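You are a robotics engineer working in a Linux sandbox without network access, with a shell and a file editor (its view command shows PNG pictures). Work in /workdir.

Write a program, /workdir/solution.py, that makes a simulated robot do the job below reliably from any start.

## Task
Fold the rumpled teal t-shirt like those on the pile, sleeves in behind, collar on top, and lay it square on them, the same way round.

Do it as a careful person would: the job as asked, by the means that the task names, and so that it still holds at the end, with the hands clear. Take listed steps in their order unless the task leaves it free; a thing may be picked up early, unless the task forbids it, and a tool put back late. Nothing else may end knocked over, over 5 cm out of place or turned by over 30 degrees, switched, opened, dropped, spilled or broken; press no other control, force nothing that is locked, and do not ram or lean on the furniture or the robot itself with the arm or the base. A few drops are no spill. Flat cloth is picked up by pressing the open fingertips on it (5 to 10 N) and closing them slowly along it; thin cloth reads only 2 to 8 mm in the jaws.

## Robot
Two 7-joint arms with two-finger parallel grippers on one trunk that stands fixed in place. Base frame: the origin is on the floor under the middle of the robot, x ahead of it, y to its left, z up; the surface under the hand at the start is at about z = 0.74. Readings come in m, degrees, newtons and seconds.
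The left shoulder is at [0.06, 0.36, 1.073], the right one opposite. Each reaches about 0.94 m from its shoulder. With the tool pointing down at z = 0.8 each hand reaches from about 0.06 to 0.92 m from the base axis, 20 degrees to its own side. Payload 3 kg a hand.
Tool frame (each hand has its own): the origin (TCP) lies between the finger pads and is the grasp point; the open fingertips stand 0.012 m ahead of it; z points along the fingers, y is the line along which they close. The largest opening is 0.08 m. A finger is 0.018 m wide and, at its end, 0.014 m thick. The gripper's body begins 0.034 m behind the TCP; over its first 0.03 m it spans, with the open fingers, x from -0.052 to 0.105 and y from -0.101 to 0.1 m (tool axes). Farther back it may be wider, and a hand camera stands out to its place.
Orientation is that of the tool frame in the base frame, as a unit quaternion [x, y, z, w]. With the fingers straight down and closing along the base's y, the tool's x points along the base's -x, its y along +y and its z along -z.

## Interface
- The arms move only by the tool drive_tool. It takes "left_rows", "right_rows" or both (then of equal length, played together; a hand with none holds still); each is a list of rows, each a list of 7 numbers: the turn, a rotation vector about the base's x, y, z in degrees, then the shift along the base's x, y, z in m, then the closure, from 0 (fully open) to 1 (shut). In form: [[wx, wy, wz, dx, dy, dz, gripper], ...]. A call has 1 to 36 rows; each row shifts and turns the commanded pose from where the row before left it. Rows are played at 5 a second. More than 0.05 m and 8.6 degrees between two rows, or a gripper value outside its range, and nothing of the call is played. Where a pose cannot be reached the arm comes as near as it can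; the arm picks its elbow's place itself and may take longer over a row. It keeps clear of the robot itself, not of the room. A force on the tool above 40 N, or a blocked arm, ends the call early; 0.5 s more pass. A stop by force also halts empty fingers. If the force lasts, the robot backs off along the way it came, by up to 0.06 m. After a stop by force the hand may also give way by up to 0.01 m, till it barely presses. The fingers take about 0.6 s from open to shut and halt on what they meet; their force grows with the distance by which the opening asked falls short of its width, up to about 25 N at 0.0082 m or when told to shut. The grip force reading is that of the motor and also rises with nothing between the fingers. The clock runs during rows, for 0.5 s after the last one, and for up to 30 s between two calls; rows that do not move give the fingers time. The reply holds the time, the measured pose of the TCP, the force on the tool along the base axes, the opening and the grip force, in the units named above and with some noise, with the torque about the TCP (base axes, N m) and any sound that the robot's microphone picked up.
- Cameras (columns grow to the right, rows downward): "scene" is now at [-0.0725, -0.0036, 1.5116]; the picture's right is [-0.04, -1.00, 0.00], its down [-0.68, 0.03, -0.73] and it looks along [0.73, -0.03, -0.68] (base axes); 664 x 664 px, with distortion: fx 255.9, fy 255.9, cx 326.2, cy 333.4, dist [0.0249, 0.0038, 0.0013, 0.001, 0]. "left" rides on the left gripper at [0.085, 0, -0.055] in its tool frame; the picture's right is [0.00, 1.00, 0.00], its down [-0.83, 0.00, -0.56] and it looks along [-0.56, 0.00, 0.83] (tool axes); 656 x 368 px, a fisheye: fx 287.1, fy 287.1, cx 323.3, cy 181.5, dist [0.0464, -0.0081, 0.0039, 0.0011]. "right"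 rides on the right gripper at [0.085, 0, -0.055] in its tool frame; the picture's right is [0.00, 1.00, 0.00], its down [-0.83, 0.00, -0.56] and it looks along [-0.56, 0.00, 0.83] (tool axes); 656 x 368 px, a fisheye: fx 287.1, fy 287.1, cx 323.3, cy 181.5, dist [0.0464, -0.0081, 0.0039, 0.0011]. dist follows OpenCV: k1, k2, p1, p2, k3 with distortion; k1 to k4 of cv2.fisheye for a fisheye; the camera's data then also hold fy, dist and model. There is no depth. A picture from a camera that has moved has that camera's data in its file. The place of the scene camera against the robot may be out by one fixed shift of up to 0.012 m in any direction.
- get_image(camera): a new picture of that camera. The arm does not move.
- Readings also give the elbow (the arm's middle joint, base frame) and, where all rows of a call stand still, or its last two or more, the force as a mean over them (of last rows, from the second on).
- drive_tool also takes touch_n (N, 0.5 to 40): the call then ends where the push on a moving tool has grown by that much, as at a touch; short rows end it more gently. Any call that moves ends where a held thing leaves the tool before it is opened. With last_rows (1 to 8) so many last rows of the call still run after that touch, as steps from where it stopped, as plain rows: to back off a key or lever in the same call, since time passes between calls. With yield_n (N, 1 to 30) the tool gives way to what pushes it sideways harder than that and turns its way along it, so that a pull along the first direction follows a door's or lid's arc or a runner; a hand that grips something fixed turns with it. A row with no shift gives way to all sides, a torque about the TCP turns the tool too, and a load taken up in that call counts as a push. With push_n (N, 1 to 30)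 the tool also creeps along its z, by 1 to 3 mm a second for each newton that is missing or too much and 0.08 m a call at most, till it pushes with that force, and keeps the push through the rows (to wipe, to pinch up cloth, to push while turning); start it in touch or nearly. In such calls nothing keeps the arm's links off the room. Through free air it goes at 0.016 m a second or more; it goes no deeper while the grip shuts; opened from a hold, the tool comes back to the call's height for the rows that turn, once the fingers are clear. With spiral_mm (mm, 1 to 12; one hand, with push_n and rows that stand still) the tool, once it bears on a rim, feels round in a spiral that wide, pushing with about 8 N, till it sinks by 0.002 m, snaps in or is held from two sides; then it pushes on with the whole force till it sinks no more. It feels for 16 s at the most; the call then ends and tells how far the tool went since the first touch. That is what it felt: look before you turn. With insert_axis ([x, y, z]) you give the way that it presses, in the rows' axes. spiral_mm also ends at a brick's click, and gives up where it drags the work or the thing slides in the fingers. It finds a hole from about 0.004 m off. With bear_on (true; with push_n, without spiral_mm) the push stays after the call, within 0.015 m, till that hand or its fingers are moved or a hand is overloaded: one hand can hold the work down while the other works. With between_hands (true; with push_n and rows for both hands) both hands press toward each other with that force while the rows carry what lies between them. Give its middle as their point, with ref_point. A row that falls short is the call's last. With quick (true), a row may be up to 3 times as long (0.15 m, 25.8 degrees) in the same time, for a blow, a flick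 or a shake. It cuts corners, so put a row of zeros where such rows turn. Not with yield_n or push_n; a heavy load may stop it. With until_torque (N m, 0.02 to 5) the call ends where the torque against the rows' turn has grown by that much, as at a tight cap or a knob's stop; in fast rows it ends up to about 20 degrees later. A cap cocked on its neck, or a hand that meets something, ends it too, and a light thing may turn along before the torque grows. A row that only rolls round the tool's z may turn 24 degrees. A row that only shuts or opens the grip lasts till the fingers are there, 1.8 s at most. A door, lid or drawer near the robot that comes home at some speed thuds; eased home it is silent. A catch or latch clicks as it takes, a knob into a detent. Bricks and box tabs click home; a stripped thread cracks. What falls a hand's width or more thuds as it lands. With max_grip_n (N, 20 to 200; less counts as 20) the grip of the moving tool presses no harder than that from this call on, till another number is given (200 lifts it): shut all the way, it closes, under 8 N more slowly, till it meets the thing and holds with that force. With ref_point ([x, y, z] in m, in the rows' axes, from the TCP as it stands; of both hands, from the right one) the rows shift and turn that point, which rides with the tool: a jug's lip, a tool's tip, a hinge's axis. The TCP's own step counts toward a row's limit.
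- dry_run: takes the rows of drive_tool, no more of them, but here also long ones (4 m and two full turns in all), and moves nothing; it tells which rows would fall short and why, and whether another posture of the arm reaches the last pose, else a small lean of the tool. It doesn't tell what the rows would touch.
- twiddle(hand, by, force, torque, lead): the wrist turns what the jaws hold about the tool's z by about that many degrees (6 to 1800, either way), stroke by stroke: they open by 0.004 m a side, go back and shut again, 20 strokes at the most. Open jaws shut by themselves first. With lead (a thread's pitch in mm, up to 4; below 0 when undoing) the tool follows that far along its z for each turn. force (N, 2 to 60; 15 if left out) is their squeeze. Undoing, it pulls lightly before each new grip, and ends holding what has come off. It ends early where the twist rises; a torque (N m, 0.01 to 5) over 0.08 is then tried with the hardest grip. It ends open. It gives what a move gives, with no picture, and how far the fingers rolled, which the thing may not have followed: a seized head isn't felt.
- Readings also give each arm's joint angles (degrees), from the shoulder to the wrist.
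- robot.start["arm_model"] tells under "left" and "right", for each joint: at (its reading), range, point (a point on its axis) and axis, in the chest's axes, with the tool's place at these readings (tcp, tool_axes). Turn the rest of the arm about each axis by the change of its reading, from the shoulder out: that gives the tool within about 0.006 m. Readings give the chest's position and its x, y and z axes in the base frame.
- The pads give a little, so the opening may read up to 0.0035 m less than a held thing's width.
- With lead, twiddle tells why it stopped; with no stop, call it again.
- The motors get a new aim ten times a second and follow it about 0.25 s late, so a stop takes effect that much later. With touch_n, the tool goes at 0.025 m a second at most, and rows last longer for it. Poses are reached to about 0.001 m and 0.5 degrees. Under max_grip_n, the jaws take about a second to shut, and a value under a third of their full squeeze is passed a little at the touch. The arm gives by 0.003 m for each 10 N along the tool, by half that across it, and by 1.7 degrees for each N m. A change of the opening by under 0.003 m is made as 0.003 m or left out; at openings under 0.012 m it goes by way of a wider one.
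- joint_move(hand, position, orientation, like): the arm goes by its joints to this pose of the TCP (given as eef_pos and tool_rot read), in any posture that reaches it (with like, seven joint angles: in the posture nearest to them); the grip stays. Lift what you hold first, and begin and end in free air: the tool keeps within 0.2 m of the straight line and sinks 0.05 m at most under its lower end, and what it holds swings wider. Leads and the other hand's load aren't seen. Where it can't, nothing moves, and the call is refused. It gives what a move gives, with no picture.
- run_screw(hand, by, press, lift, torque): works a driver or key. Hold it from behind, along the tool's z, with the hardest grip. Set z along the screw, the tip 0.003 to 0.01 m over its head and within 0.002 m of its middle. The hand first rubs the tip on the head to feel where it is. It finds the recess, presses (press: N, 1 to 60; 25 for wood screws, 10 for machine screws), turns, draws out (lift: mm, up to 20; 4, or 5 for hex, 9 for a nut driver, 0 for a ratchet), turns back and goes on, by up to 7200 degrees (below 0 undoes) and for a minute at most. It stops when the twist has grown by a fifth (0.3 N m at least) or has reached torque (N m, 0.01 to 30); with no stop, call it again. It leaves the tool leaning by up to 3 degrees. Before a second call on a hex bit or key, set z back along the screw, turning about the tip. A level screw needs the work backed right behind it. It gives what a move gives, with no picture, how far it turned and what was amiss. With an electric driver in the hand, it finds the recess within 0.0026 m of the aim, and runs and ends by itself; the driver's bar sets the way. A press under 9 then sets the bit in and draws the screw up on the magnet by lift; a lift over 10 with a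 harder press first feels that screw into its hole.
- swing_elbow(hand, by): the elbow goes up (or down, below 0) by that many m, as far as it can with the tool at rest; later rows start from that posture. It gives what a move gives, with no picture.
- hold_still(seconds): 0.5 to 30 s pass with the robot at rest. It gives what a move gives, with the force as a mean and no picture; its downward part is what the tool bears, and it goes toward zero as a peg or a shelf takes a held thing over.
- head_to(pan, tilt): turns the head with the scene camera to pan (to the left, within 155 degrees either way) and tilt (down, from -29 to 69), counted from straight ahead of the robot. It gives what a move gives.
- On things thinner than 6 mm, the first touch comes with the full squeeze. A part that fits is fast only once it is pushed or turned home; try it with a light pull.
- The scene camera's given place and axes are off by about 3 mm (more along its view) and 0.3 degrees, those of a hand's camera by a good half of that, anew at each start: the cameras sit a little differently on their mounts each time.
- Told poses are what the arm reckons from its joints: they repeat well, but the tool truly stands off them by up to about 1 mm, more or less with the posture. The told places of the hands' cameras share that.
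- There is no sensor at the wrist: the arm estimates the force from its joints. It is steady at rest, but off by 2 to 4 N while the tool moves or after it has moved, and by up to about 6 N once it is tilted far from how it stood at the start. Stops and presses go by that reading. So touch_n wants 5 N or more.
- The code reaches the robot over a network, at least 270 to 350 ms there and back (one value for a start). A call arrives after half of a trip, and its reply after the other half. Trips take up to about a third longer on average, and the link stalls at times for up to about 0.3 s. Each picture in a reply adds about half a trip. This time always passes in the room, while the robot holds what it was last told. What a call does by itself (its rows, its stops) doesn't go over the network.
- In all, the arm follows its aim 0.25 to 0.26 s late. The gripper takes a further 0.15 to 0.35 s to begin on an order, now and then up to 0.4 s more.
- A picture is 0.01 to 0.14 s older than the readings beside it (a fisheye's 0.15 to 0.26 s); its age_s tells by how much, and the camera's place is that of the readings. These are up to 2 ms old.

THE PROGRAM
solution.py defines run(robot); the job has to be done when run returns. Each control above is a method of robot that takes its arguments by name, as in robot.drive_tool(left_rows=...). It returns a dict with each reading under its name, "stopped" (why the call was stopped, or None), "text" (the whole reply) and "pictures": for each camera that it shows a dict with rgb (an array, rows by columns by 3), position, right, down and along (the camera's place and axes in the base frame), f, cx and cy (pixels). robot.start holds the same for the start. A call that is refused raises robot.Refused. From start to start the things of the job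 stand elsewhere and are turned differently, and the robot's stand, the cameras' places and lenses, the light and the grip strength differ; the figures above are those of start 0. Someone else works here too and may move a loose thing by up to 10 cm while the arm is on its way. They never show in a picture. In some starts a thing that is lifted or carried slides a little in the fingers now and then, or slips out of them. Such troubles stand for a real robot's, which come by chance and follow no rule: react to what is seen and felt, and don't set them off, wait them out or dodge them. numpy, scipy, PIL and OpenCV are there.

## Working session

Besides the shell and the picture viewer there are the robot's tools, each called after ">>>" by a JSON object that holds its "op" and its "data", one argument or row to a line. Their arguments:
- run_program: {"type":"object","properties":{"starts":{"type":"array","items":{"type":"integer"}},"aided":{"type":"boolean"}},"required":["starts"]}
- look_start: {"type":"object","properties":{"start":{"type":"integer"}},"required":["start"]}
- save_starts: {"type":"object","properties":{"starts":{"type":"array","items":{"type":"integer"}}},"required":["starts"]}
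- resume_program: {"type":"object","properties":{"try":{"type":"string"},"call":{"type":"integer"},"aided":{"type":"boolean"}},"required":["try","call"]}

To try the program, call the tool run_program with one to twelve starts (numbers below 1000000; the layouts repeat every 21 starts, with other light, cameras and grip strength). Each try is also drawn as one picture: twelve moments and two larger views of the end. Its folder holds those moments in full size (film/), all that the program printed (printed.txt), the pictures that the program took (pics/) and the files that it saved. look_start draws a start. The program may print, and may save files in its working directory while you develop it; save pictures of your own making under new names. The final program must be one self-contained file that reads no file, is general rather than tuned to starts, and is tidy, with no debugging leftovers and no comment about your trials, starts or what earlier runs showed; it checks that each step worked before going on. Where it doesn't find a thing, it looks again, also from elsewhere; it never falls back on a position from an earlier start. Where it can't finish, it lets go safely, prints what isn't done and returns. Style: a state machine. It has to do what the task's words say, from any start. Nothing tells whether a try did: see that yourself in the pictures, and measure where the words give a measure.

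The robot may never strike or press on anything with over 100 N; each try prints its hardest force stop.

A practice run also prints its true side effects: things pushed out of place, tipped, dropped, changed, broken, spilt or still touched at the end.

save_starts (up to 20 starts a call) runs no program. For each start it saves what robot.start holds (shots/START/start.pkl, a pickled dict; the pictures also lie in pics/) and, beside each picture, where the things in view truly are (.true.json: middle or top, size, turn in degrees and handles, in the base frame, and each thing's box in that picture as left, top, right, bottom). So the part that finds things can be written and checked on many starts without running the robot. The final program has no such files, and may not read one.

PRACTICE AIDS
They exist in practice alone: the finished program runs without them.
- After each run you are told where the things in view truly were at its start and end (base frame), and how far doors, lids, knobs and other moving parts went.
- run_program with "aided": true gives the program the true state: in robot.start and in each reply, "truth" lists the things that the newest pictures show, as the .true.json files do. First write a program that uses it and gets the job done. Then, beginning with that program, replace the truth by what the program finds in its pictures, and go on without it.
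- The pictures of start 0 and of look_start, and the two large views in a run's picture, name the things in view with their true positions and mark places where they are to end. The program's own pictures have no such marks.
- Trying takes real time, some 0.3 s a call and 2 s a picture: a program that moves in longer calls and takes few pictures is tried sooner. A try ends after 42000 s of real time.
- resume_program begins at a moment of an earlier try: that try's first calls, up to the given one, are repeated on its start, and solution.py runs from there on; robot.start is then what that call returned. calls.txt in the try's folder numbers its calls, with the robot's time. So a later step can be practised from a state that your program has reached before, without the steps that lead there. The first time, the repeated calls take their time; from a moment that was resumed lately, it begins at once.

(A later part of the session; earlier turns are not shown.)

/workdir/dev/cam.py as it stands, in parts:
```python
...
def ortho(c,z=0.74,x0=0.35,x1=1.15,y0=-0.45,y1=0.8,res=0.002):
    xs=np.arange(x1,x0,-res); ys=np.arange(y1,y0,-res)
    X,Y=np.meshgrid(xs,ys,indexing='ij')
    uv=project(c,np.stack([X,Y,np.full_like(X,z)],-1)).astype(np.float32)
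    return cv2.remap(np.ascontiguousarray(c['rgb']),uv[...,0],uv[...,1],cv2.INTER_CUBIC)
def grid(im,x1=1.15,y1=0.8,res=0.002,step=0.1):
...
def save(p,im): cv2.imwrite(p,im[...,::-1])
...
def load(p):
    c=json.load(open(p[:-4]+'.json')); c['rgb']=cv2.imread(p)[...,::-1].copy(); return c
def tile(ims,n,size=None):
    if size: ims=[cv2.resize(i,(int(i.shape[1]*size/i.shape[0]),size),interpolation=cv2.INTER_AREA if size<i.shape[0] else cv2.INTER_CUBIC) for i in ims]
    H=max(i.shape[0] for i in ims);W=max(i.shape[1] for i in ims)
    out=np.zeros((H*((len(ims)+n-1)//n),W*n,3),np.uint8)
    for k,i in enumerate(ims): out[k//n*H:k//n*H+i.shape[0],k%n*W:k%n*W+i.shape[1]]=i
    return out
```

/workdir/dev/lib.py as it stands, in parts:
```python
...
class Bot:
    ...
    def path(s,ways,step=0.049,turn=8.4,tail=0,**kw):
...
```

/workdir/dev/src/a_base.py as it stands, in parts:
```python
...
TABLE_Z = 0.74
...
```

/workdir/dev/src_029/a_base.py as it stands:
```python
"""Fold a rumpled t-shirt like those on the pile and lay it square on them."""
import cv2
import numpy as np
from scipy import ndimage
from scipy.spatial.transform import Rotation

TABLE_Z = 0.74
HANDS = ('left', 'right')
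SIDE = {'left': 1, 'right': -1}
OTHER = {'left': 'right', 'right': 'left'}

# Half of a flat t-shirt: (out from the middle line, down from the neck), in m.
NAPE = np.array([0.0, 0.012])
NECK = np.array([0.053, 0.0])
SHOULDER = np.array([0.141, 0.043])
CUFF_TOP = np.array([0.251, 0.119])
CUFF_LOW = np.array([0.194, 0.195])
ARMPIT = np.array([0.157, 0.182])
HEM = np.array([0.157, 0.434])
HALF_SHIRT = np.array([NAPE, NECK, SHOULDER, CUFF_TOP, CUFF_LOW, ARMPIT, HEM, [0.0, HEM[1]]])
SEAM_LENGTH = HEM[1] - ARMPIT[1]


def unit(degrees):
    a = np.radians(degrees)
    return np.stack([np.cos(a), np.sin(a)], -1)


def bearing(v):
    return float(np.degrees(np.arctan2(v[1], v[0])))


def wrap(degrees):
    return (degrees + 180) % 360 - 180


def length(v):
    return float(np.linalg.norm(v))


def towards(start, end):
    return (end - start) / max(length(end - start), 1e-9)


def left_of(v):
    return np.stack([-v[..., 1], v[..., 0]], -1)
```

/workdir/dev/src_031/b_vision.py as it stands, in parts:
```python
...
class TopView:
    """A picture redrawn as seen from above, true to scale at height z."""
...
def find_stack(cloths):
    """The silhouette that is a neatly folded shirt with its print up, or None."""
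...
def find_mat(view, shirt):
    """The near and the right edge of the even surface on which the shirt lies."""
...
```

```bash
cd /workdir; sed -n 1,420p dev/src/d_job.py
```

```text
# ---------------------------------------------------------------- the job

CUFF_HOLD = np.array([0.233, 0.122])
HEM_HOLD = np.array([0.142, 0.420])
PRINT_BELOW_COLLAR = 0.118
LONG_HOLD = 0.42
HANG_SPAN = 0.295
ROUGH_SLOPE = 40
ROUGH_DRIFT = 0.06
NEAT_DRIFT = -0.06
ROUGH_INSET = 0.014
PINCH_TILTS = (0, 10, 19, -14, -27)
TIP_OPENING = 0.04
SIDE_OPENING = 0.035
PACKET_OPENING = 0.072
PACKET_THICKNESS = 0.005

# How far a crease forms short of the middle of the way that the held edge travels.
SLEEVE_CREASE_LOSS = {'left': 0.002, 'right': 0.014}
HEM_CREASE_LOSS = 0.012
NEAR_CREASE_LOSS = 0.019
HALF_CREASE_LOSS = 0.03

# A folded shirt grows a little as it hangs, and its hem has to stay hidden behind the front.
WIDTH_GROWTH = 0.005
LENGTH_GROWTH = 0.003
HEM_NARROWER = 0.008
FOLD_SPRING = 0.024
FOLD_BULGE = 0.008

HALF_ARCH = 0.15
HALF_DRIFT = np.array([0.004, 0])
PACKET_DRAG = 0.02
PARKING_LEAN = 5
PILE_HOME = 0.028

# For a push on each edge of the pile: its bearing and the hand's yaw against the pile's axis, the lean along the
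# push, the height at which the fingertips meet the lowest shirt squarely, and how hard the pile has to be steered.
PILE_EDGES = {'left': (-90, -90, -10, TOUCH_Z + 0.004, 0.9), 'right': (90, -90, 26, TOUCH_Z + 0.002, 1.2),
              'foot': (0, 0, 20, TOUCH_Z + 0.003, 1.0)}

PATIENCE = 880
TIME_LIMIT = 1120
MOST_PASSES = 9
MOST_ROUGH_PASSES = 2
MOST_SETBACKS = 12


def arch(start, end, z_start, z_end, height):
    """Places (xy, z) over which a held edge is turned from start to end."""
    return [(start + share * (end - start), z_start + share * (z_end - z_start) + rise * height)
            for share, rise in ((0.15, 0.5), (0.5, 1.0), (0.8, 0.5), (1.0, 0.0))]


def s_bend(start, goal, straight, steering):
    """Places (xy, bearing) along which two fingers steer a thing that only slides straight ahead of them.

    It sets out and arrives along the bearing straight. The fingers start off centre, which helps it to turn."""
    forward, sideways = (goal - start) @ unit(straight), (goal - start) @ left_of(unit(straight))
    sideways = np.clip(sideways, -0.35 * forward, 0.35 * forward)
    way = forward * unit(straight) + sideways * left_of(unit(straight))
    slant = steering * bearing([forward, sideways]) * min(forward / 0.25, 1)
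    shares = np.linspace(0, 1, int(forward / 0.05) + 3)
    bearings = straight + slant * np.interp(shares, [0, 0.3, 0.7, 1], [0, 1, 1, 0])
    steps = unit((bearings[1:] + bearings[:-1]) / 2) * length(way) * shares[1]
    places = start + np.cumsum([[0, 0], *steps + (way - steps.sum(0)) * shares[1]], 0)
    levers = 0.0012 * slant * (1 - shares)
    return list(zip(places + levers[:, None] * unit(bearings - 90), bearings))


def raised(poses, height):
    return {hand: changed(p, up=height) for hand, p in poses.items()}


def apart(poses, height):
    """Higher, upright poses in which both hands can turn freely: the one that is across goes back toward its side."""
    middle = (poses['left'][1] + poses['right'][1]) / 2
    return {hand: reaching(hand, p[XY] + [0, SIDE[hand] * (0.18 if SIDE[hand] * middle < 0 else 0.06)], p[Z] + height,
                           p[YAW], opening=p[OPENING]) for hand, p in poses.items() if hand in HANDS}


def on_fold(middle, z, facing, span, ahead=0, opening=0.0, dodge=0):
    """Both hands on an edge that runs across the bearing it faces. They lean toward each other, the nearer more.

    With dodge, the nearer hand also leans out of the way of the other arm."""
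    poses = {}
    for hand in HANDS:
        outward = SIDE[hand] * left_of(unit(facing))
        lean = (ahead - dodge * (outward[0] < -0.7)) * unit(facing) - (20 - 10 * outward[0]) * outward
        poses[hand] = reaching(hand, middle + span / 2 * outward, z, facing - 90 * SIDE[hand], lean, opening)
    return poses


class Job:
    """A state machine: each state is a method that returns the next one."""

    def __init__(self, robot):
        self.robot, self.arms = robot, Arms(robot)
        self.near = self.right = None
        self.home = self.pile = self.pile_top = self.pile_print = None
        self.pushed = False
        self.shirt = self.box = self.mark = self.side = self.crease = None
        self.sides = []
        self.stage = 'loose'
        self.lead = self.span = self.sleeve_hand = self.rough = self.collar_way = None
        self.drawn = False
        self.trailed = self.passes = self.rough_passes = self.rehangs = self.returns = 0
        self.misses = self.setbacks = self.worst_miss = 0
        self.ending, self.undone = False, []

    def run(self):
        state = self.survey
        while state:
            self.note('state', state.__name__)
            try:
                state = state()
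            except (Interrupted, self.robot.Refused) as why:
                print(f'Setback: {why}')
                self.note('interrupted', why)
                state = self.recover
        print('Not done: ' + '; '.join(self.undone) + '.' if self.undone else 'The shirt lies folded on the pile.')

    def note(self, *words):
        pass

    # ---- places

    @property
    def left(self):
        """The left end of the free part of the mat."""
        return self.pile.corners()[:, 1].min()

    @property
    def middle(self):
        return (self.left + self.right) / 2

    @property
    def width(self):
        """The width to which the shirt is folded."""
        return self.home.width - WIDTH_GROWTH

    @property
    def parking(self):
        """Where the fold of the finished shirt waits while the pile is fetched."""
        return np.array([self.near + 0.02, max(self.right + 0.13, -0.15)])

    @property
    def dock(self):
        """Where both hands reach the pile, and a push on its side can bring it."""
        y = self.parking[1] + 0.3
        return np.array([max(self.near + 0.1, 0.665, self.home.centre[0] - 0.32 * (self.home.centre[1] - y)), y])

    @property
    def docked(self):
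        return self.pile.centre[1] < self.dock[1] + 0.04

    def resting(self, hand):
        y = self.home.centre[1] - 0.155 if hand == 'left' else -0.34
        return pose((self.near - 0.02, y), 1.0, -SIDE[hand] * 50, opening=WIDE_OPEN)

    def aside(self):
        """A pose of the right hand that hides nothing on the mat."""
        return changed(self.resting('right'), (-0.08, -0.18))

    def looking(self, y):
        return pose((self.near + 0.11, y), 1.1, 0, (-8, 0), WIDE_OPEN)

    def on_mat(self, point, inward):
        """A point to pinch, moved into the cloth until there is table under it."""
        for _ in range(10):
            if point[0] > self.near - 0.004 and point[1] > self.right + 0.004:
                break
            point = point + 0.005 * inward
        return point

    def clear_of_pile(self, p):
        body = p[:3] + rotation(p).apply([[x, y, -0.034] for x, y in ((0.105, 0), (0, 0.1), (0, -0.1))])
        return not ((self.pile.overhang(body[:, XY]) < 0.003) & (body[:, Z] < self.pile_top + 0.006)).any()

    def above_pile(self, p):
        while not self.clear_of_pile(p):
            p = changed(p, up=0.004)
        return p

    # ---- looking

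    def picture(self, camera):
        return self.robot.get_image(camera=camera)['pictures'][camera]

    def free_cloth(self, picture, z):
        """The largest piece of cloth beside the pile, or None."""
        view = TopView(picture, z)
        top = self.pile_top + 0.02 * (self.stage == 'laid')
        free = ~view.shadow(self.pile.corners(0.012), top) & (GRID[..., 1] > self.right - 0.03)
        return next(iter(view.cloths(free)), None)

    def look_at_pile(self, centre):
        look = {'left': pose(centre - [0.01, 0.03], 1.05, 0, (-8, 0), WIDE_OPEN)}
        self.arms.travel(look | ({'right': self.resting('right')} if self.home else {}), {})
        return self.picture('left')

    def take_pile(self, box, picture):
        """Takes an oblong for the pile if it shows a print. A pile that someone else has moved has a new home."""
        mark = TopView(picture, self.pile_top - 0.01).print_near(box.centre, 0.1)
        if mark is not None:
            if not self.home or (not self.pushed and length(box.centre - self.pile.centre) > 0.02):
                self.home = box
            self.pile, self.pile_print = box, mark
            self.note('pile', box.centre, bearing(box.axis), box.widths, box.length, 'print', mark, self.pile_top)
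        return mark is not None

    def locate_pile(self, place):
        """Measures the pile anew, looking from where it should be and then from above itself."""
        for _ in range(3):
            picture = self.look_at_pile(place)
            view = TopView(picture, self.pile_top + (0.004 if self.stage == 'laid' else -0.018))
            boxes = [squared_up(cloth, self.home.axis) for cloth in view.cloths() if 0.025 < cloth.area < 0.06]
            box = max((box for box in boxes if box.fill > 0.8), key=lambda box: box.centre[1], default=None)
            if box and length(box.centre - place) < 0.07 and self.take_pile(box, picture):
                return
            place = box.centre if box else (place + self.dock) / 2
        raise Interrupted('the pile is not in view')

    def within(self, *misses):
        """Whether each (miss, limit) holds. The limits widen once there is no time for another attempt."""
        self.worst_miss = max(np.abs(miss).max() / limit for miss, limit in misses)
        return self.worst_miss < (2 if self.arms.reading['time'] > PATIENCE else 1)

    def one_side_is_folded(self):
        """Whether the near half lies flat, back up, and the far side's crease runs straight beside the neck."""
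        for side in self.sides:
            if not side.whole or side.frame.out[0] > -0.8 or self.shirt.shows_print:
                continue
            misfit, frame = WHOLE_SIDE.refit(self.shirt, side.frame)
            out, down = frame.to_shirt(self.shirt.points).T
            line, wavy = edge_line(down, out, 0.05, 0.39, -1)
            at_collar, at_hem = -np.polyval(line, [0.05, 0.39]) - self.width / 2
            self.note('one side', 'misfit', misfit, 'crease', at_collar, at_hem, 'wavy', wavy, 'hem', frame.to_shirt(side.hem), 'cuff', frame.to_shirt(side.cuff), 'origin', frame.origin, bearing(frame.down))
            if self.within((misfit, 0.008), (at_collar, 0.022), (at_hem - at_collar, 0.029), (wavy, 0.02),
                           (frame.to_shirt(side.hem)[1] - HEM[1], 0.028)):
                ends = frame.to_table([[np.polyval(line, v), v] for v in (0.0, HEM[1])])
                along = towards(*ends)
                self.side = side
                self.crease = Frame(ends[0], along, left_of(along) * np.sign(left_of(along) @ frame.out))
                return True
        return False

    def measure_shirt(self, axis):
        self.box = box = Oblong(self.shirt, axis)
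        self.note('box', 'foot', box.foot, bearing(box.axis), 'widths', box.widths, 'length', box.length, 'wavy', box.wavy, 'skew', box.skew, 'fill', box.fill, 'notch', box.notch)
        return box

    def strip_is_neat(self):
        box = self.measure_shirt(np.array([0, self.collar_way]))
        return self.within((box.widths - self.width, 0.028), (box.length - HEM[1], 0.03), (box.wavy, 0.016))

    def packet_is_neat(self):
        box = self.measure_shirt(self.box.axis)
        return self.within((box.widths - self.width, 0.035), (box.length + LENGTH_GROWTH - self.home.length, 0.028),
                           (box.wavy, 0.018))

    def front_is_neat(self):
        """Whether the shirt is of the pile's size, with straight edges, its print in the middle and its hem hidden."""
        box = self.measure_shirt(self.home.axis)
        mark = self.shirt.view.print_near(box.centre, 0.06)
        if mark is None:
            self.worst_miss = np.inf
            return False
        self.mark = along, across = box.local(mark)
        self.note('mark', self.mark)
        return self.within((box.widths - self.home.widths, 0.022), (box.length - self.home.length, 0.022),
                           (box.wavy, 0.013), (box.skew, 10), (across, 0.018),
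                           (box.length / 2 - along - PRINT_BELOW_COLLAR, 0.018))

    # ---- handling

    def pinch_options(self, hand, point, pleat, opening, tilts=PINCH_TILTS):
        """(cost, pose) of the ways to pinch at a point, with the pleat running along a bearing."""
        ahead = heading(hand, point)
        options = []
        for yaw in wrap(pleat) + np.arange(-390, 391, 15):
            if -190 < SIDE[hand] * (yaw - ahead) < 100:
                for tilt in tilts:
                    p = pose(point, TOUCH_Z, yaw, tilt * unit(yaw), opening)
                    if stretch(hand, p) < FULL_STRETCH and self.clear_of_pile(p):
                        askew = abs(wrap(2 * (yaw - pleat))) / 2
                        options.append((askew + 0.25 * abs(yaw - ahead + 40 * SIDE[hand]) + 0.3 * abs(tilt), p))
        return sorted(options, key=lambda option: option[0])

    def pair_options(self, targets):
        """(cost, poses) of the ways in which both hands pinch their (point, pleat), the cheapest first."""
        left, right = (self.pinch_options(hand, *targets[hand], SIDE_OPENING)[:30] for hand in HANDS)
        options = []
        for left_cost, left_pose in left:
            for right_cost, right_pose in right:
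                poses = {'left': left_pose, 'right': right_pose}
                gap = clearance(poses)
                if gap > 0.14:
                    options.append((left_cost + right_cost + 600 * max(0, 0.22 - gap), poses))
        return sorted(options, key=lambda option: option[0])

    def side_targets(self, side):
        """Where to pinch the sleeve and the hem of one side, and how the pleats shall run."""
        down = towards(side.frame.to_table(ARMPIT), side.hem)
        hem_inset = ROUGH_INSET + 0.012 * self.misses if self.is_rough(side) else 0.02 + 0.005 * self.misses
        corners = ((side.cuff, 0.018 + 0.004 * self.misses, -side.frame.out),
                   (side.hem, hem_inset, self.shirt.inward(side.hem)))
        return [(self.on_mat(corner + inset * inward, inward), bearing(down)) for corner, inset, inward in corners]

    def is_rough(self, side):
        """Whether the hem's corner of a side lies doubled, so that the shirt cannot come out smooth from it."""
        return self.stage == 'spread' or not side.whole

    def get_ready(self, poses, onward=(), before=()):
        """Sets the elbows for a pinch and what follows it, and tells whether all of that is in reach."""
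        legs = [*before, raised(poses, 0.07), poses, *onward]
        self.arms.arrange_elbows(*legs)
        return self.arms.can_reach(*legs)

    def approach(self, poses, onward):
        """The legs that bring both hands safely before a pinch and what follows it; None if out of reach."""
        for detour in ([], [{hand: self.resting(hand) for hand in HANDS}]):
            before = [*detour, apart(poses, 0.12)]
            if self.get_ready(poses, onward, before):
                return before
        return None

    def grab(self, poses, height=0.022, before=(), least=THINNEST):
        """Brings the hands over the poses and pinches there. From then on the shirt counts as loose."""
        self.arms.move(*before, raised(poses, height + 0.05), raised(poses, height))
        if not self.arms.pinch(list(poses), min(p[Z] for p in poses.values()), least):
            self.misses += 1
            self.arms.move(*self.arms.releasing({hand: self.arms.aim[hand] for hand in poses}))
            raise Interrupted('the fingers missed the cloth')
        self.stage, self.misses = 'loose', 0

    def carry(self, facing, floor, foot, axis, level, stage):
        """Lifts the folded shirt by the ends of its fold from the height floor, and lays it front up on level.

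        Its front faces the bearing facing once it hangs. Tells whether that was in reach."""
        box, opening = self.box, min(PACKET_OPENING + 0.01 * self.misses, WIDE_OPEN)
        inset = opening / 2 - 0.006
        hold, end = box.foot + inset * box.axis, foot + (inset + FOLD_SPRING) * axis
        span, drop = max(box.widths[0] - 0.036, 0.125), box.length - 0.015
        goal, ahead = facing + wrap(bearing(axis) - facing), PARKING_LEAN * (level == TABLE_Z)
        high = max(floor, level) + drop + 0.025
        over = hold + 0.06 * box.axis
        swing = [on_fold(over, high, step, span)
                 for step in np.linspace(facing, goal, int(abs(goal - facing) / 25) + 2)[1:]]
        firsts = [on_fold(end + (drop + drag) * axis, level + drop + 0.025, goal, span, ahead)
                  for drag in PACKET_DRAG - 0.005 * np.arange(12)]
        firsts = [first for first in firsts if all(at_ease(hand, first[hand]) for hand in HANDS)]
        last = on_fold(end, level + 0.03, goal, span, ahead)
        lay = [{'rows': 2}, on_fold(end + 0.03 * axis, level + 0.04, goal, span, ahead) | {'step': 0.03},
               last | {'step': 0.015}]
        for first, dodge in product(firsts[:5:2], (0, 6, 11)):
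            grip = on_fold(hold, floor + 0.015, facing, span, opening=opening, dodge=dodge)
            lift = [on_fold(hold, floor + 0.045, facing, span, dodge=dodge) | {'step': 0.015},
                    on_fold(over, high, facing, span) | {'step': 0.035}]
            turn = [*swing, first | {'step': 0.03}]
            self.note('carry', dodge, grip['left'], grip['right'], turn[-1]['left'], turn[-1]['right'], 'foot', foot)
            before = self.approach(grip, lift + turn + lay)
            if before:
                break
        else:
            return False
        self.grab(grip, 0.035, before, PACKET_THICKNESS)
        self.stage = stage
        self.arms.move(*lift)
        self.note('lifted')
        self.arms.move(*turn)
        self.note('over')
        release = self.arms.releasing(last, shift=-0.01 * axis)
        self.arms.move(*lay, *release, apart(release[-1], 0.05))
        return True

    def park(self, facing):
        """Carries the folded shirt from the mat to its place on the right of the mat, and returns the next state."""
        if self.carry(facing, TABLE_Z, self.parking, self.home.axis, TABLE_Z, 'turned'):
            return self.inspect
        self.stage = 'loose'
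        return self.choose

    def push_pile(self, edge, goal):
        """Slides the pile toward a place with the open fingers of the left hand against one edge, and measures it."""
        inward, yaw, lean, low, steering = PILE_EDGES[edge]
        depth = (self.home.length if edge == 'foot' else self.home.width) / 2 + 0.012
        course = s_bend(self.pile.centre, goal, bearing(self.home.axis) + inward, steering)

        def beside(centre, ahead, back, z, step):
            ahead -= self.home.flare * inward / 90
            xy = centre - (depth + back) * unit(ahead)
            options = [pose(xy - [nearer, 0], z, ahead - inward + yaw, lean * unit(ahead), WIDE_OPEN)
                       for nearer in np.arange(0, 0.04, 0.002)]
            return {'left': min(options, key=lambda p: max(stretch('left', p), FULL_STRETCH - 0.005)), 'step': step}

        first, last = course[0], course[-1]
        room = 0.016 + 0.1 * abs(self.pile.axis @ self.home.across)
        legs = [beside(*first, room, 0.86, 0.04), beside(*first, room, low, 0.025), beside(*first, -0.006, low, 0.006),
                *(beside(*place, 0, low, 0.018) for place in course[1:]),
                beside(*last, 0.02, low, 0.01), beside(*last, 0.02, 0.87, 0.04)]
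        self.note('push', edge, first, last, max(stretch('left', leg['left']) for leg in legs))
        self.arms.travel(beside(*first, -0.13 if edge == 'left' else room, 0.89, 0.049)
                         | {'right': self.resting('right')})
        self.arms.arrange_elbows(*legs, tight=edge == 'left')
        self.pushed, self.pile_print = True, None
        self.arms.move(*legs)
        self.locate_pile(last[0])

    def conclude(self, shortfall=None):
        """The state with which the work is wound up."""
        self.ending = True
        if shortfall:
            self.undone.append(shortfall)
        return self.return_pile if self.pushed else self.finish

    # ---- states

    def survey(self):
        """Finds the pile, the shirt and the edges of the mat."""
```

```bash
cd /workdir; sed -n 420,820p dev/src/d_job.py; cat dev/src/z_dev.py; cat dev/cam.py
```

```text
        """Finds the pile, the shirt and the edges of the mat."""
        for x, y in ((0.64, 0.08), (0.6, 0.18), (0.6, -0.05)):
            self.arms.travel({'left': pose((x, y), 1.1, 0, (-8, 0), WIDE_OPEN),
                              'right': pose((0.5, -0.35), 1.02, 50, opening=WIDE_OPEN)}, {})
            overview = self.picture('left')
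            cloths = [cloth for cloth in TopView(overview, TABLE_Z + 0.02).cloths() if cloth.area > 0.02]
            stack = find_stack(cloths)
            if stack is None or len(cloths) < 2:
                continue
            edges = find_mat(TopView(overview, TABLE_Z), next(cloth for cloth in cloths if cloth is not stack))
            if edges is None:
                continue
            self.near, self.right = edges
            self.arms.elbow_limit['left'] = stack.centre[1] - 0.055
            close = self.look_at_pile(stack.centre)
            height = print_height([overview, close], stack.centre)
            if height is None:
                continue
            self.pile_top = height + 0.01
            stack = find_stack([cloth for cloth in TopView(close, self.pile_top - 0.018).cloths()
                                if length(cloth.centre - stack.centre) < 0.15])
            if stack and self.take_pile(as_folded_shirt(stack), close):
                self.note('mat', edges)
                return self.inspect
        return self.conclude('the shirt and its pile were not found')

    def inspect(self):
        """Looks at the shirt from above with the hands out of the way, and checks that the pile is where it was."""
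        if self.stage == 'laid':
            return self.check_lay
        if self.pile_print is None:
            self.locate_pile(self.pile.centre)
        z = TABLE_Z + {'strip': 0.008, 'packet': 0.012, 'turned': 0.008}.get(self.stage, 0.005)
        right = self.aside() if self.stage in ('strip', 'packet') else self.resting('right')
        looks = [('left', {'left': self.looking(max(self.middle, 0.0)), 'right': right}),
                 ('right', {'left': self.resting('left'), 'right': self.looking(self.parking[1])})]
        for hand, poses in looks[::-1] if self.stage == 'turned' else looks:
            self.arms.travel(poses, {})
            picture = self.picture(hand)
            if hand == 'left' and TopView(picture, self.pile_top - 0.01).print_near(self.pile_print, 0.015) is None:
                self.locate_pile(self.pile.centre)
                continue
            self.shirt = self.free_cloth(picture, z)
            if self.shirt:
                return self.choose
        raise Interrupted('the shirt is not in view')

    def choose(self):
        """Goes on with the next step if the last one came out well, else opens the shirt out again."""
        if self.misses > 2:
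            self.stage = 'loose'
        self.note('stage', self.stage, 'area', self.shirt.area, 'print', self.shirt.shows_print)
        if self.stage == 'turned':
            if self.front_is_neat():
                return self.lay_on_pile if self.docked else self.fetch_pile
            if self.worst_miss < 3 and self.rehangs < 2:
                return self.straighten
        if self.pushed:
            self.stage = 'loose'
            return self.return_pile
        if self.stage == 'packet' and self.packet_is_neat():
            return self.turn_over
        if self.stage == 'strip' and self.strip_is_neat():
            return self.fold_in_half
        self.sides = [side for side in find_sides(self.shirt) if side.whole or self.rough_passes < MOST_ROUGH_PASSES]
        if not self.sides and self.stage == 'spread':
            self.sides = side_of_triangle(self.shirt)
        self.note('sides', [(s.cuff, s.hem, s.whole) for s in self.sides])
        if self.stage == 'one side' and self.one_side_is_folded():
            return self.fold_near_side
        if self.arms.reading['time'] > TIME_LIMIT:
            return self.conclude('the shirt could not be folded in time')
        return self.take_side if self.sides and self.passes < MOST_PASSES and self.misses < 3 else self.take_tip

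    def take_tip(self):
        """Picks the shirt up by the part that sticks out most, with the right hand if that reaches it."""
        outline = self.shirt.outline
        tips = outline[np.argsort(-np.linalg.norm(outline - self.shirt.centre, axis=1))[::15]]
        for tip in tips[min(self.misses, len(tips) - 1):]:
            inward = self.shirt.inward(tip)
            point = self.on_mat(tip + 0.018 * inward, inward)
            for hand in ('right', 'left'):
                for _, p in self.pinch_options(hand, point, bearing(inward), 0.05)[:2]:
                    before = [{'left': self.resting('left'), 'right': changed(p, up=0.22)}] if hand == 'right' else []
                    if self.get_ready({hand: p}, before=before):
                        self.grab({hand: p}, 0.035, before)
                        self.lead, self.trailed, self.passes, self.rough_passes = hand, 0, 0, 0
                        self.drawn = hand == 'left' and not self.drawn
                        return self.draw_nearer if self.drawn else self.trail
        return self.conclude('the shirt is out of reach')

    def draw_nearer(self):
        """Draws the held tip to where the right hand reaches it."""
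        aim = self.arms.aim['left']
        end = {'left': reaching('left', np.array([self.near + 0.19, self.middle - 0.13]), 0.775, aim[YAW])}
        self.arms.move({'left': changed(aim, up=0.04)}, raised(end, 0.03), end, *self.arms.releasing(end))
        return self.inspect

    def trail(self):
        """Hangs the shirt from one hand, trails it over the mat and takes its far tip with the other."""
        lead, free, aim = self.lead, OTHER[self.lead], self.arms.aim
        side, yaw = SIDE[lead], -SIDE[lead] * 60
        start = np.array([self.near + 0.06, self.middle - 0.19 * side])
        end = np.array([min(self.near + 0.3, 0.85), self.middle + 0.26 * side])
        look = {free: self.looking(self.middle - 0.12 * side)}
        release = self.arms.releasing({free: aim[free]}) if aim[free][Z] < 0.9 else [{}]
        self.arms.move(*release[:-1], release[-1] | {lead: changed(aim[lead], up=0.09), 'step': 0.04})
        legs = [{lead: changed(aim[lead], up=0.1), free: self.resting(free)},
                {lead: reaching(lead, start, 1.25, yaw), free: changed(self.resting(free), (-0.08, 0))},
                {lead: reaching(lead, start + 0.75 * (end - start), 0.84, yaw)},
                {lead: reaching(lead, end, 0.8, yaw), free: self.resting(free)}, look, {}]
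        self.arms.travel(*legs)
        self.trailed += 1
        for _ in range(3):
            shirt = self.free_cloth(self.picture(free), TABLE_Z + 0.005)
            if shirt is None:
                break
            tip = shirt.farthest_from(end)
            inward = shirt.inward(tip)
            point = self.on_mat(tip + 0.016 * inward, inward)
            options = [p for _, p in self.pinch_options(free, point, bearing(inward), TIP_OPENING)
                       if clearance({lead: aim[lead], free: p}) > 0.2]
            self.note('length', length(point - end))
            poses = next(({free: p} for p in options[:4] if self.get_ready({free: p})), None)
            if poses is None:
                break
            self.arms.move(raised(poses, 0.072), raised(poses, 0.022))
            if self.arms.pinch([free]):
                self.lead, self.span = free, length(point - end)
                return self.spread if self.span > LONG_HOLD or self.trailed >= 4 else self.trail
            self.arms.move(*self.arms.releasing({free: aim[free]}), look, {})
        return self.recover

    def spread(self):
        """Stretches the shirt between both hands and draws it over the table's edge onto the mat."""
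        y, gap, far = max(0.02, self.right + 0.27), self.near - 0.08, min(self.near + 0.305, 0.832)

        def both(x, z, span, yaw):
            return {hand: reaching(hand, (x, y + SIDE[hand] * span / 2), z, -SIDE[hand] * yaw) for hand in HANDS}

        self.arms.move(raised(self.arms.aim, 0.1))
        legs = [both(gap + 0.16, 1.12, self.span - 0.02, 70), both(gap, 1.14, self.span - 0.02, 70)]
        self.arms.arrange_elbows(*legs, both(gap, 0.8, self.span + 0.04, 70), both(far, 0.785, self.span + 0.04, 40))
        self.arms.move(*legs)
        self.arms.play(self.arms.plan([both(gap, 1.14, self.span + 0.08, 70) | {'step': 0.005}]), touch_n=5)
        span = self.arms.aim['left'][1] - self.arms.aim['right'][1] - 0.01
        self.note('span', self.span, span)
        slack = both(far, 0.772, span - 0.03, 40)
        self.arms.move(both(gap - 0.04, 0.85, span, 70), both(self.near - 0.02, 0.79, span, 70),
                       both(self.near + 0.2, 0.785, span, 60), both(far, 0.785, span, 40), slack,
                       *self.arms.releasing(slack))
        self.stage = 'spread'
        return self.inspect

    def take_side(self):
        """Pinches a sleeve and the hem's corner below it."""
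        options = []
        for side in self.sides:
            cuff, hem = self.side_targets(side)
            for hand in HANDS:
                crossed = -300 * SIDE[hand] * (cuff[0][1] - hem[0][1])
                for cost, poses in self.pair_options({hand: cuff, OTHER[hand]: hem})[:40]:
                    camera_inside = unit(poses[OTHER[hand]][YAW]) @ (hem[0] - cuff[0]) > 0
                    options.append((cost + crossed + 30 * camera_inside, hand, self.is_rough(side), poses))
        for _, self.sleeve_hand, self.rough, poses in sorted(options, key=lambda option: option[0])[:12]:
            self.note('try', _, self.sleeve_hand, self.rough, poses['left'], poses['right'], clearance(poses))
            if self.get_ready(poses):
                self.grab(poses)
                self.passes += 1
                self.rough_passes += self.rough
                return self.fold_far_side
        return self.take_tip

    def fold_far_side(self):
        """Draws the shirt flat onto the mat by one side, and turns that side over.

        A doubled hem hangs lowest at first, so that it drops open. The hands drift along the shirt as they draw, to
        pull out that hem or else the shoulder."""
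        aim, sleeve, hem = self.arms.aim, self.sleeve_hand, OTHER[self.sleeve_hand]
        yaws = {}
        for hand in HANDS:
            twist = aim[hand][YAW] - bearing(aim[OTHER[hand]][XY] - aim[hand][XY])
            yaws[hand] = -SIDE[hand] * (90 if abs(wrap(twist)) < 120 else -70)
        y = max(0.02, self.right + 0.29) if sleeve == 'right' else 0.02
        gap, centre = self.near - 0.1, max(self.near + 0.225, 0.76)
        crease = centre + self.width / 2 + SLEEVE_CREASE_LOSS[sleeve]
        hem_crease = centre + self.width / 2 + HEM_CREASE_LOSS - HEM_NARROWER
        lead = CUFF_HOLD[0] - HEM_HOLD[0]
        level = min(HANG_SPAN, length(aim[sleeve][XY] - aim[hem][XY]) - 0.005) if self.rough else HANG_SPAN
        hanging, dip = 0.93 * np.hypot(level, lead) * unit(ROUGH_SLOPE) if self.rough else (level, lead)
        drift = (ROUGH_DRIFT if self.rough else NEAT_DRIFT) * SIDE[hem]

        def both(hem_x, hem_z, sleeve_x, sleeve_z, lean=0, span=level, shift=0.0):
            return {hand: reaching(hand, (x, y + shift + SIDE[hand] * span / 2), z, yaws[hand], (lean, 0))
                    for hand, x, z in ((hem, hem_x, hem_z), (sleeve, sleeve_x, sleeve_z))}

        hang = [both(self.near + 0.05, 1.22 - dip, self.near + 0.05, 1.22, span=hanging, shift=drift / 2),
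                both(gap, 1.26 - dip, gap, 1.26, span=hanging, shift=drift)]
        draw = [both(gap - 0.02, 0.86, gap - 0.02, 0.86 + (dip + lead) / 2, span=(hanging + level) / 2, shift=drift),
                both(self.near - 0.01, 0.8, self.near + 0.075, 0.85, shift=drift),
                both(centre + 0.01, 0.8, centre + 0.09, 0.84),
                both(centre + 0.115, 0.82, centre + 0.12, 0.945) | {'step': 0.035}]
        self.arms.move(raised(aim, 0.08))
        self.arms.arrange_elbows(*hang, *draw)
        self.arms.move(*hang)
        self.note('hang')
        self.arms.move(*draw)
        seen = self.free_cloth(self.picture('scene'), TABLE_Z + 0.005)
        face_up = seen is not None and seen.shows_print
        self.note('face up', face_up, 'yaws', yaws, 'sleeve', sleeve)
        end = both(2 * hem_crease - centre - HEM_HOLD[0], 0.768, 2 * crease - centre - CUFF_HOLD[0], 0.768, 14)
        self.arms.move(both(hem_crease - 0.006, 0.8, crease - 0.015, 0.875, 14) | {'step': 0.03},
                       end | {'step': 0.03}, *self.arms.releasing(end, shift=(-0.01, 0)))
        self.stage = 'loose' if face_up or self.rough else 'one side'
        return self.inspect

    def fold_near_side(self):
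        """Draws the shirt to the near edge of the mat and turns its near side over."""
        self.collar_way = way = -np.sign(self.crease.down[1])
        sleeve = 'left' if way > 0 else 'right'
        targets = dict(zip((sleeve, OTHER[sleeve]), self.side_targets(self.side)))
        hem_y = min(-0.13, self.left - 0.04 - HEM[1]) if way > 0 else max(0.2, self.right + 0.03 + HEM[1])
        far_x = max(self.near - 0.006, 0.545) + self.width
        goal = Frame(np.array([far_x, hem_y + way * HEM[1]]), np.array([0, -way]), np.array([-1, 0]))
        places = {}
        for hand, (point, _) in targets.items():
            held = self.crease.to_shirt(point)
            flap = held[0] - self.width - NEAR_CREASE_LOSS + (0 if hand == sleeve else 2 * HEM_NARROWER)
            start, end = goal.to_table(held), goal.to_table(held - [2 * flap, 0])
            places[hand] = [(point - [0.008, 0], 0.763), (start, 0.765)] + arch(start, end, 0.76, 0.772, 0.85 * flap)
            self.note(hand, 'held', held, 'flap', flap)
        for _, poses in self.pair_options(targets)[:8]:
            legs = [{hand: self.above_pile(reaching(hand, *places[hand][i], poses[hand][YAW])) for hand in HANDS}
                    | {'step': step} for i, step in enumerate((0.01, 0.035, 0.04, 0.04, 0.04, 0.04))]
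            self.note('try', poses['left'], poses['right'], clearance(poses))
            if self.get_ready(poses, legs):
                self.grab(poses)
                self.arms.move(*legs, *self.arms.releasing({hand: legs[-1][hand] for hand in HANDS}, shift=(0.01, 0)))
                self.stage = 'strip'
                return self.inspect
        return self.take_side

    def fold_in_half(self):
        """Carries both corners of the hem over to the collar, first drawing the strip back to make room."""
        box, facing = self.box, bearing(self.box.axis)
        span, deeper = max(box.widths[0] - 0.036, 0.125), 0.005 * self.misses
        hold = box.foot + (SIDE_OPENING / 2 - 0.004 + deeper) * box.axis
        travel = 2 * (box.length - self.home.length + LENGTH_GROWTH - HALF_CREASE_LOSS - deeper)
        start = hold - max(travel - 0.11 - abs(hold[1]), 0.01) * box.axis
        grip = on_fold(hold, TOUCH_Z, facing, span, opening=SIDE_OPENING)
        end = start + travel * box.axis - HALF_DRIFT
        places = [(hold, 0.785), (start, 0.795)] + arch(start, end, 0.775, 0.79, HALF_ARCH)
        steps = (0.015, 0.02, 0.025, 0.04, 0.04, 0.03)
        for dodge in (10, 16, 22):
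            poses = [on_fold(xy, z, facing, span, dodge=share * dodge)
                     for (xy, z), share in zip(places, (0, 0, 0, 0.4, 1, 1))]
            poses = [{hand: self.above_pile(p) for hand, p in pair.items()} for pair in poses]
            legs = [pair | {'step': step} for pair, step in zip(poses, steps)]
            legs += self.arms.releasing(poses[-1], shift=0.01 * box.axis)
            legs += [apart(legs[-1], 0.06)]
            self.note('half', dodge, grip['left'], grip['right'], 'start', start, 'travel', travel, poses[-1]['left'], poses[-1]['right'])
            before = self.approach(grip, legs)
            if before:
                self.grab(grip, 0.03, before)
                self.arms.move(*legs)
                self.stage = 'packet'
                return self.inspect
        return self.take_tip

    def turn_over(self):
        """Lays the folded shirt down front up, the same way round as the pile, on the right of the mat."""
        self.rehangs = 0
        return self.park(bearing(-self.box.axis))

    def straighten(self):
        """Lets a folded shirt that lies askew or rucked hang from its fold, and lays it down anew."""
        self.rehangs += 1
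        return self.park(bearing(self.box.axis))

    def fetch_pile(self):
        """Slides the pile to where both hands reach it."""
        self.locate_pile(self.pile.centre)
        self.push_pile('left', self.dock)
        if not self.docked:
            raise Interrupted('the pile did not follow the hand')
        self.returns = 0
        return self.inspect

    def lay_on_pile(self):
        """Lays the folded shirt on the pile, middle on middle."""
        pile = self.pile
        foot = pile.centre - self.box.length / 2 * pile.axis
        if not self.carry(bearing(self.box.axis), TABLE_Z, foot, pile.axis, self.pile_top, 'laid'):
            self.misses += 1
            raise Interrupted('the pile is out of reach')
        return self.check_lay

    def check_lay(self):
        """Makes sure that the shirt lies on top of the pile and flush with its edges.

        Shirt and pile share one silhouette, so it is the print that tells where the shirt itself lies."""
        pile = self.pile
        close = self.look_at_pile(pile.centre)
        self.arms.travel({'right': self.looking(self.parking[1] - 0.04)}, {})
        overview = self.picture('right')
        height = print_height([overview, close], pile.centre)
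        mark = None if height is None else TopView(close, height).print_near(pile.centre, 0.1)
        cloths = TopView(close, self.pile_top + 0.012).cloths()
        self.shirt = self.free_cloth(overview, TABLE_Z + 0.02)
        self.note('height', height)
        if mark is not None and cloths and -0.004 < height - self.pile_top < 0.06:
            both = min(cloths, key=lambda cloth: length(cloth.centre - pile.centre))
            overhang = max(pile.overhang(both.outline).max(), 0)
            oversize = np.ptp(pile.local(both.outline), axis=0) - [pile.length, pile.widths.max()]
            error = mark - self.mark @ [pile.axis, pile.across] - pile.centre
            self.note('lay', 'overhang', overhang, 'error', error, 'ext', pile.local(both.outline).min(0), pile.local(both.outline).max(0))
            if overhang < 0.018 and oversize.max() < 0.024 and np.abs(error).max() < 0.019:
                return self.conclude('the shirt is less neat than those on the pile' if self.worst_miss > 1 else None)
            if self.arms.reading['time'] > TIME_LIMIT:
                return self.conclude('the shirt lies on the pile, but not flush with its edges')
            if overhang < 0.06 and length(error) < 0.05:
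                self.box.put(pile.centre + error - FOLD_BULGE * pile.axis, pile.axis)
                return self.take_back
        return self.clear_pile

    def take_back(self):
        """Carries a shirt that has missed the pile's edges back to the mat, to be measured and laid anew."""
        if not self.carry(bearing(self.box.axis), self.pile_top - 0.01, self.parking, self.home.axis, TABLE_Z, 'laid'):
            return self.clear_pile
        self.stage = 'turned'
        return self.inspect

    def clear_pile(self):
        """Lifts a shirt that has not come to lie neatly on the pile, so that it is folded anew."""
        grips = [{'left': pose(self.pile.centre, self.pile_top + 0.005, -40, opening=PACKET_OPENING)}]
        if self.shirt:
            point = self.shirt.points[np.argmax(self.shirt.depth(self.shirt.points))]
            hands = HANDS if point[1] > 0 else HANDS[::-1]
            grips[:0] = [{hand: p} for hand in hands for _, p in self.pinch_options(hand, point, 0, 0.05)[:1]]
        (hand, p), = grips[0].items()
        self.arms.travel({other: self.resting(other) for other in HANDS})
        self.arms.arrange_elbows(grips[0])
        self.grab(grips[0], 0.06)
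        self.arms.move({hand: reaching(hand, p[XY], 1.2, p[YAW])})
        return self.recover

    def return_pile(self):
        """Slides the pile back to where it stood."""
        if self.pile_print is None:
            self.locate_pile(self.pile.centre)
        way = self.home.centre - self.pile.centre
        ahead, leftward = -self.home.local(self.pile.centre)
        if max(ahead, leftward) > PILE_HOME and self.returns < 5:
            self.returns += 1
            self.push_pile('foot' if ahead > leftward else 'right', self.home.centre)
            return self.return_pile
        self.note('returned', way, bearing(self.pile.axis) - bearing(self.home.axis))
        if length(way) > 0.045:
            self.undone.append('the pile is not back in its place')
        self.pushed = False
        return self.finish if self.ending else self.inspect

    def recover(self):
        """Puts down over the mat whatever is held, opens the hands and goes on from a new look."""
        self.setbacks += 1
        if self.setbacks > MOST_SETBACKS + 4:
            self.undone.append('the arms could not be brought to rest')
            return None
        arms = self.arms
        holding = arms.holding()
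        if any(arms.aim[hand][0] < self.near + 0.1 or arms.aim[hand][Z] > 0.85 for hand in holding):
            place = np.array([self.near + 0.22, self.parking[1] if self.pushed else self.middle])
            shift = place - np.mean([arms.aim[hand][XY] for hand in holding], 0)
            places = {hand: arms.aim[hand][XY] + shift for hand in holding}
            for z in (1.0, 0.82):
                arms.play(arms.plan([{hand: reaching(hand, places[hand], z, arms.aim[hand][YAW]) if hand in holding
                                      else self.resting(hand) for hand in HANDS}]))
        low = {hand: arms.aim[hand] for hand in HANDS if arms.aim[hand][Z] < 0.9 or arms.holds(hand)}
        if low:
            arms.play(arms.plan(arms.releasing(low)))
        if clearance(arms.aim) < 0.2:
            arms.play(arms.plan([apart(arms.aim, 0.05)]))
        if self.pushed and self.setbacks > MOST_SETBACKS + 2:
            self.pushed = False
            return self.conclude('the pile is not back in its place')
        if self.ending:
            return self.conclude()
        if self.setbacks > MOST_SETBACKS:
            return self.conclude('the shirt is not folded and on the pile after many setbacks')
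        return self.inspect if self.pile else self.survey

    def finish(self):
        """Takes the open hands clear of the table."""
        if self.home:
            self.arms.travel({hand: self.resting(hand) for hand in HANDS})
        return None


def run(robot):
    Job(robot).run()


# ======================= dev hooks
import json, time, traceback
LOG = open('log.txt', 'w')
def fmt(x):
    if isinstance(x, (float, np.floating)): return '%.4g' % x
    if isinstance(x, np.ndarray): return str(np.round(x, 3).tolist()).replace(' ', '')
    if isinstance(x, (list, tuple)): return '(' + ' '.join(map(fmt, x)) + ')'
    return str(x)
def log(*a): print(*map(fmt, a), file=LOG, flush=True)
class Proxy:
    def __init__(s, r):
        s.r = r; s.start = r.start; s.Refused = r.Refused; s.n = 0; s.t0 = time.time(); s.tag = ''; s.last = r.start
    def __getattr__(s, name):
        def call(**kw):
            R = getattr(s.r, name)(**kw); s.n += 1
            if name == 'get_image':
                t = R.get('truth') or []; t = t['things'] if isinstance(t, dict) else t
                c = kw['camera']; p = R['pictures'][c]; nm = 'p%03d_%s_%s' % (s.n, s.tag, c)
                cv2.imwrite(nm + '.png', np.ascontiguousarray(p['rgb'][..., ::-1]))
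                json.dump({**{k: (v.tolist() if hasattr(v, 'tolist') else v) for k, v in p.items() if k != 'rgb'},
                           'truth': [o for o in t if 'shirt' in o['name']], 'hands': {h: list(map(float, s.last[h + '_eef_pos'])) for h in HANDS}}, open(nm + '.json', 'w'))
                log('   c%d pic %s' % (s.n, nm), [o['lies_open'] for o in t if 'lies_open' in o])
            elif name == 'dry_run':
                if 'every row is in reach' not in R['text']: log('dry c%d' % s.n, R['text'][:220])
            elif 'time' in R:
                s.last = R
                log('   c%d t=%.1f r=%.0f' % (s.n, R['time'], time.time() - s.t0), ' '.join('%s%s F%s w%.1f' % (h[0], fmt(np.array(R[h + '_eef_pos'])), fmt(np.round(R[h + '_ft_force']).astype(int)), 1000 * R[h + '_grip_width']) for h in HANDS), 'q', ' '.join(fmt(np.round(R[h + '_joint angles']).astype(int)[[2, 4, 5, 6]]) for h in HANDS), 'ey %.2f' % R['left_elbow'][1], name[:5] if name != 'drive_tool' else '',
                    'TOUCH' if 'changed by as much' in (R['stopped'] or '') else (R['stopped'] or '')[:200], R['text'].split('time:')[0][:250].replace('\n', ' ') if 'short' in R['text'] else '')
            return R
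        return call
class DevJob(Job):
    def note(s, *w):
        log(*w)
        if w[0] == 'lay': s.err = w[4]
        if w[0] == 'state': s.robot.tag = w[1] if w[1] != 'inspect' else s.stage.replace(' ', '')
        if w[0] in PICS:
            s.robot.tag = w[0]
            for c in PICS[w[0]]: s.picture(c)
    def within(s, *m):
        log('within', super().within(*m), [round(float(np.abs(a).max() / b), 2) for a, b in m])
        if s.stage == 'strip' and TEST.pop('strip', 0): log('FORCED restart'); return False
        if s.stage == 'turned' and TEST.pop('straighten', 0): log('FORCED straighten'); return False
        return super().within(*[(a, b * (SLACK if s.stage != 'one side' else 1)) for a, b in m])
    def carry(s, facing, floor, foot, axis, level, stage):
        return super().carry(facing, floor, foot + (TEST.pop('lay', 0) if level > 0.76 else 0), axis, level, stage)
    def conclude(s, shortfall=None):
        if s.stage == 'laid' and TEST.pop('clear', 0): log('FORCED clear'); s.shirt = None; return s.clear_pile
        if s.stage == 'laid' and not shortfall and not s.ending and s.arms.reading['time'] < 420 and TEST.pop('back', 0):
            log('FORCED back'); s.box.put(s.pile.centre + s.err - FOLD_BULGE * s.pile.axis, s.pile.axis); s.forced = True; return s.take_back
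        return super().conclude(shortfall)
    def choose(s):
        t = s.arms.reading['time']; nxt = super().choose()
        if nxt and nxt.__name__ in ('take_tip', 'take_side') and (t > LOOSE_LIMIT - 130 * (nxt.__name__ == 'take_tip') or getattr(s, 'forced', 0)): log('CAP'); print('CAP'); return None
        return nxt
LOOSE_LIMIT = 520; SLACK = 1.0; TEST = {}; PICS = {'over': ['scene']}
def run(robot):
    vary(robot)
    try: DevJob(Proxy(robot)).run()
    except Exception: log(traceback.format_exc()); print('CRASH')
import numpy as np, cv2
def project(c, P):
    P=np.asarray(P,float); d=P-np.asarray(c['position'])
    x=d@np.asarray(c['right']); y=d@np.asarray(c['down']); z=d@np.asarray(c['along'])
    k=np.asarray(c['dist'])
    if c['model']=='fisheye':
        r=np.hypot(x,y)+1e-12; th=np.arctan2(r,z); t2=th*th
        td=th*(1+t2*(k[0]+t2*(k[1]+t2*(k[2]+t2*k[3]))))
        u=x/r*td; v=y/r*td
    else:
        z=np.maximum(z,1e-3); a=x/z;b=y/z;r2=a*a+b*b
        g=1+r2*(k[0]+r2*(k[1]+r2*k[4]))
        u=a*g+2*k[2]*a*b+k[3]*(r2+2*a*a); v=b*g+k[2]*(r2+2*b*b)+2*k[3]*a*b
    return np.stack([c['cx']+c['f']*u,c['cy']+c['fy']*v],-1)
def ortho(c,z=0.74,x0=0.35,x1=1.15,y0=-0.45,y1=0.8,res=0.002):
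    xs=np.arange(x1,x0,-res); ys=np.arange(y1,y0,-res)
    X,Y=np.meshgrid(xs,ys,indexing='ij')
    uv=project(c,np.stack([X,Y,np.full_like(X,z)],-1)).astype(np.float32)
    return cv2.remap(np.ascontiguousarray(c['rgb']),uv[...,0],uv[...,1],cv2.INTER_CUBIC)
def grid(im,x1=1.15,y1=0.8,res=0.002,step=0.1):
    im=im.copy();H,W=im.shape[:2]
    for x in np.arange(-1,2,step):
        r=int(round((x1-x)/res))
        if 0<=r<H:
            im[r,::4]=(255,255,0); cv2.putText(im,'%.2f'%x,(2,r-2),0,0.35,(255,0,0),1)
    for y in np.arange(-1,2,step):
        c=int(round((y1-y)/res))
        if 0<=c<W:
            im[::4,c]=(255,255,0); cv2.putText(im,'%.2f'%y,(c+2,10),0,0.35,(255,0,0),1)
    return im
def save(p,im): cv2.imwrite(p,im[...,::-1])
import json,glob,os
def load(p):
    c=json.load(open(p[:-4]+'.json')); c['rgb']=cv2.imread(p)[...,::-1].copy(); return c
def tile(ims,n,size=None):
    if size: ims=[cv2.resize(i,(int(i.shape[1]*size/i.shape[0]),size),interpolation=cv2.INTER_AREA if size<i.shape[0] else cv2.INTER_CUBIC) for i in ims]
    H=max(i.shape[0] for i in ims);W=max(i.shape[1] for i in ims)
    out=np.zeros((H*((len(ims)+n-1)//n),W*n,3),np.uint8)
    for k,i in enumerate(ims): out[k//n*H:k//n*H+i.shape[0],k%n*W:k%n*W+i.shape[1]]=i
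    return out
```

```bash
cd /workdir/dev; ls; cat > mat.py <<'E'
import sys, glob, json, re, numpy as np, cv2
sys.path.insert(0,'/workdir/dev')
import cam
ns={}
exec(open('src/a_base.py').read()+open('src/b_vision.py').read(), ns)
globals().update(ns)
for d in sorted(glob.glob('/workdir/runs/031_*')):
    p=sorted(glob.glob(d+'/pics/00[1-5]_left.png'))[0]
    c=cam.load(p)
    cloths=[x for x in TopView(c,TABLE_Z+0.02).cloths() if x.area>0.02]
    st=find_stack(cloths)
    sh=next(x for x in cloths if x is not st)
    e=find_mat(TopView(c,TABLE_Z),sh)
    print(d[-12:],p[-12:],np.round(st.centre,3),np.round(sh.centre,3),e, np.round(e-st.centre,3))
E
python3 mat.py; cat ../runs/031_start110/pics/002_left.json
```

```text
big.py
build.sh
cam.py
cmp.py
common.py
corner.py
dig.sh
dock.py
e1.py
e10.py
e11.py
e12.py
e13.py
e2.py
e3.py
e4.py
e5.py
e6.py
e7.py
e8.py
e9.py
fake.py
fake2.py
final.py
final.sh
flow.sh
fuzz.py
ik.py
jt.py
laid.py
lanes.py
lib.py
o.png
o1.png
pile.py
probe.sh
replay.py
ruck.py
sc.py
seq.py
skew.py
src
src_009
src_014
src_015
src_018
src_023
src_024
src_027
src_028
src_029
src_031
t1.py
t2.py
t3.py
t4.py
t5.py
t6.py
t7.py
t8.py
top.py
v0.py
v1.py
vary.py
vis.py
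031_start100 002_left.png [0.797 0.494] [0.701 0.1  ] [ 0.57  -0.272] [-0.227 -0.766]
031_start101 002_left.png [0.745 0.447] [ 0.706 -0.008] [ 0.52  -0.318] [-0.225 -0.765]
031_start102 002_left.png [0.747 0.539] [0.69  0.169] [ 0.522 -0.226] [-0.225 -0.765]
031_start103 002_left.png [0.747 0.542] [0.682 0.15 ] [ 0.522 -0.224] [-0.225 -0.766]
031_start104 002_left.png [0.798 0.537] [0.721 0.064] [ 0.574 -0.218] [-0.224 -0.755]
031_start105 002_left.png [0.795 0.491] [0.704 0.085] [ 0.57  -0.276] [-0.225 -0.767]
031_start106 002_left.png [0.746 0.545] [0.686 0.103] [ 0.522 -0.22 ] [-0.224 -0.765]
031_start107 002_left.png [0.745 0.442] [ 0.701 -0.012] [ 0.52  -0.326] [-0.225 -0.768]
031_start108 002_left.png [0.747 0.542] [0.689 0.161] [ 0.522 -0.226] [-0.225 -0.768]
031_start109 002_left.png [0.747 0.544] [0.665 0.074] [ 0.522 -0.226] [-0.225 -0.77 ]
031_start110 002_left.png [0.747 0.486] [0.653 0.115] [0.524 0.064] [-0.223 -0.422]
031_start111 002_left.png [0.796 0.546] [0.721 0.168] [ 0.57 -0.22] [-0.226 -0.766]
{"position": [0.5632, 0.0792, 1.1656], "right": [-0.0032, 1.0, 0.0028], "down": [0.8965, 0.0016, 0.4429], "along": [0.4429, 0.0039, -0.8965], "f": 287.1, "cx": 323.3, "cy": 181.5, "fy": 287.1, "dist": [0.0464, -0.0081, 0.0039, 0.0011], "model": "fisheye", "age_s": 0.198}
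```

```bash
cd /workdir/dev; cat > /tmp/a.py <<'E'
import sys; sys.path.insert(0,'/workdir/dev')
import cam, numpy as np
c=cam.load('/workdir/runs/031_start110/pics/002_left.png')
c2=cam.load('/workdir/runs/031_start104/pics/002_left.png')
cam.save('/workdir/dev/o.png',cam.tile([c['rgb'],cam.grid(cam.ortho(c)),c2['rgb'],cam.grid(cam.ortho(c2))],2))
E
python3 /tmp/a.py
```

```text
(no output)
```

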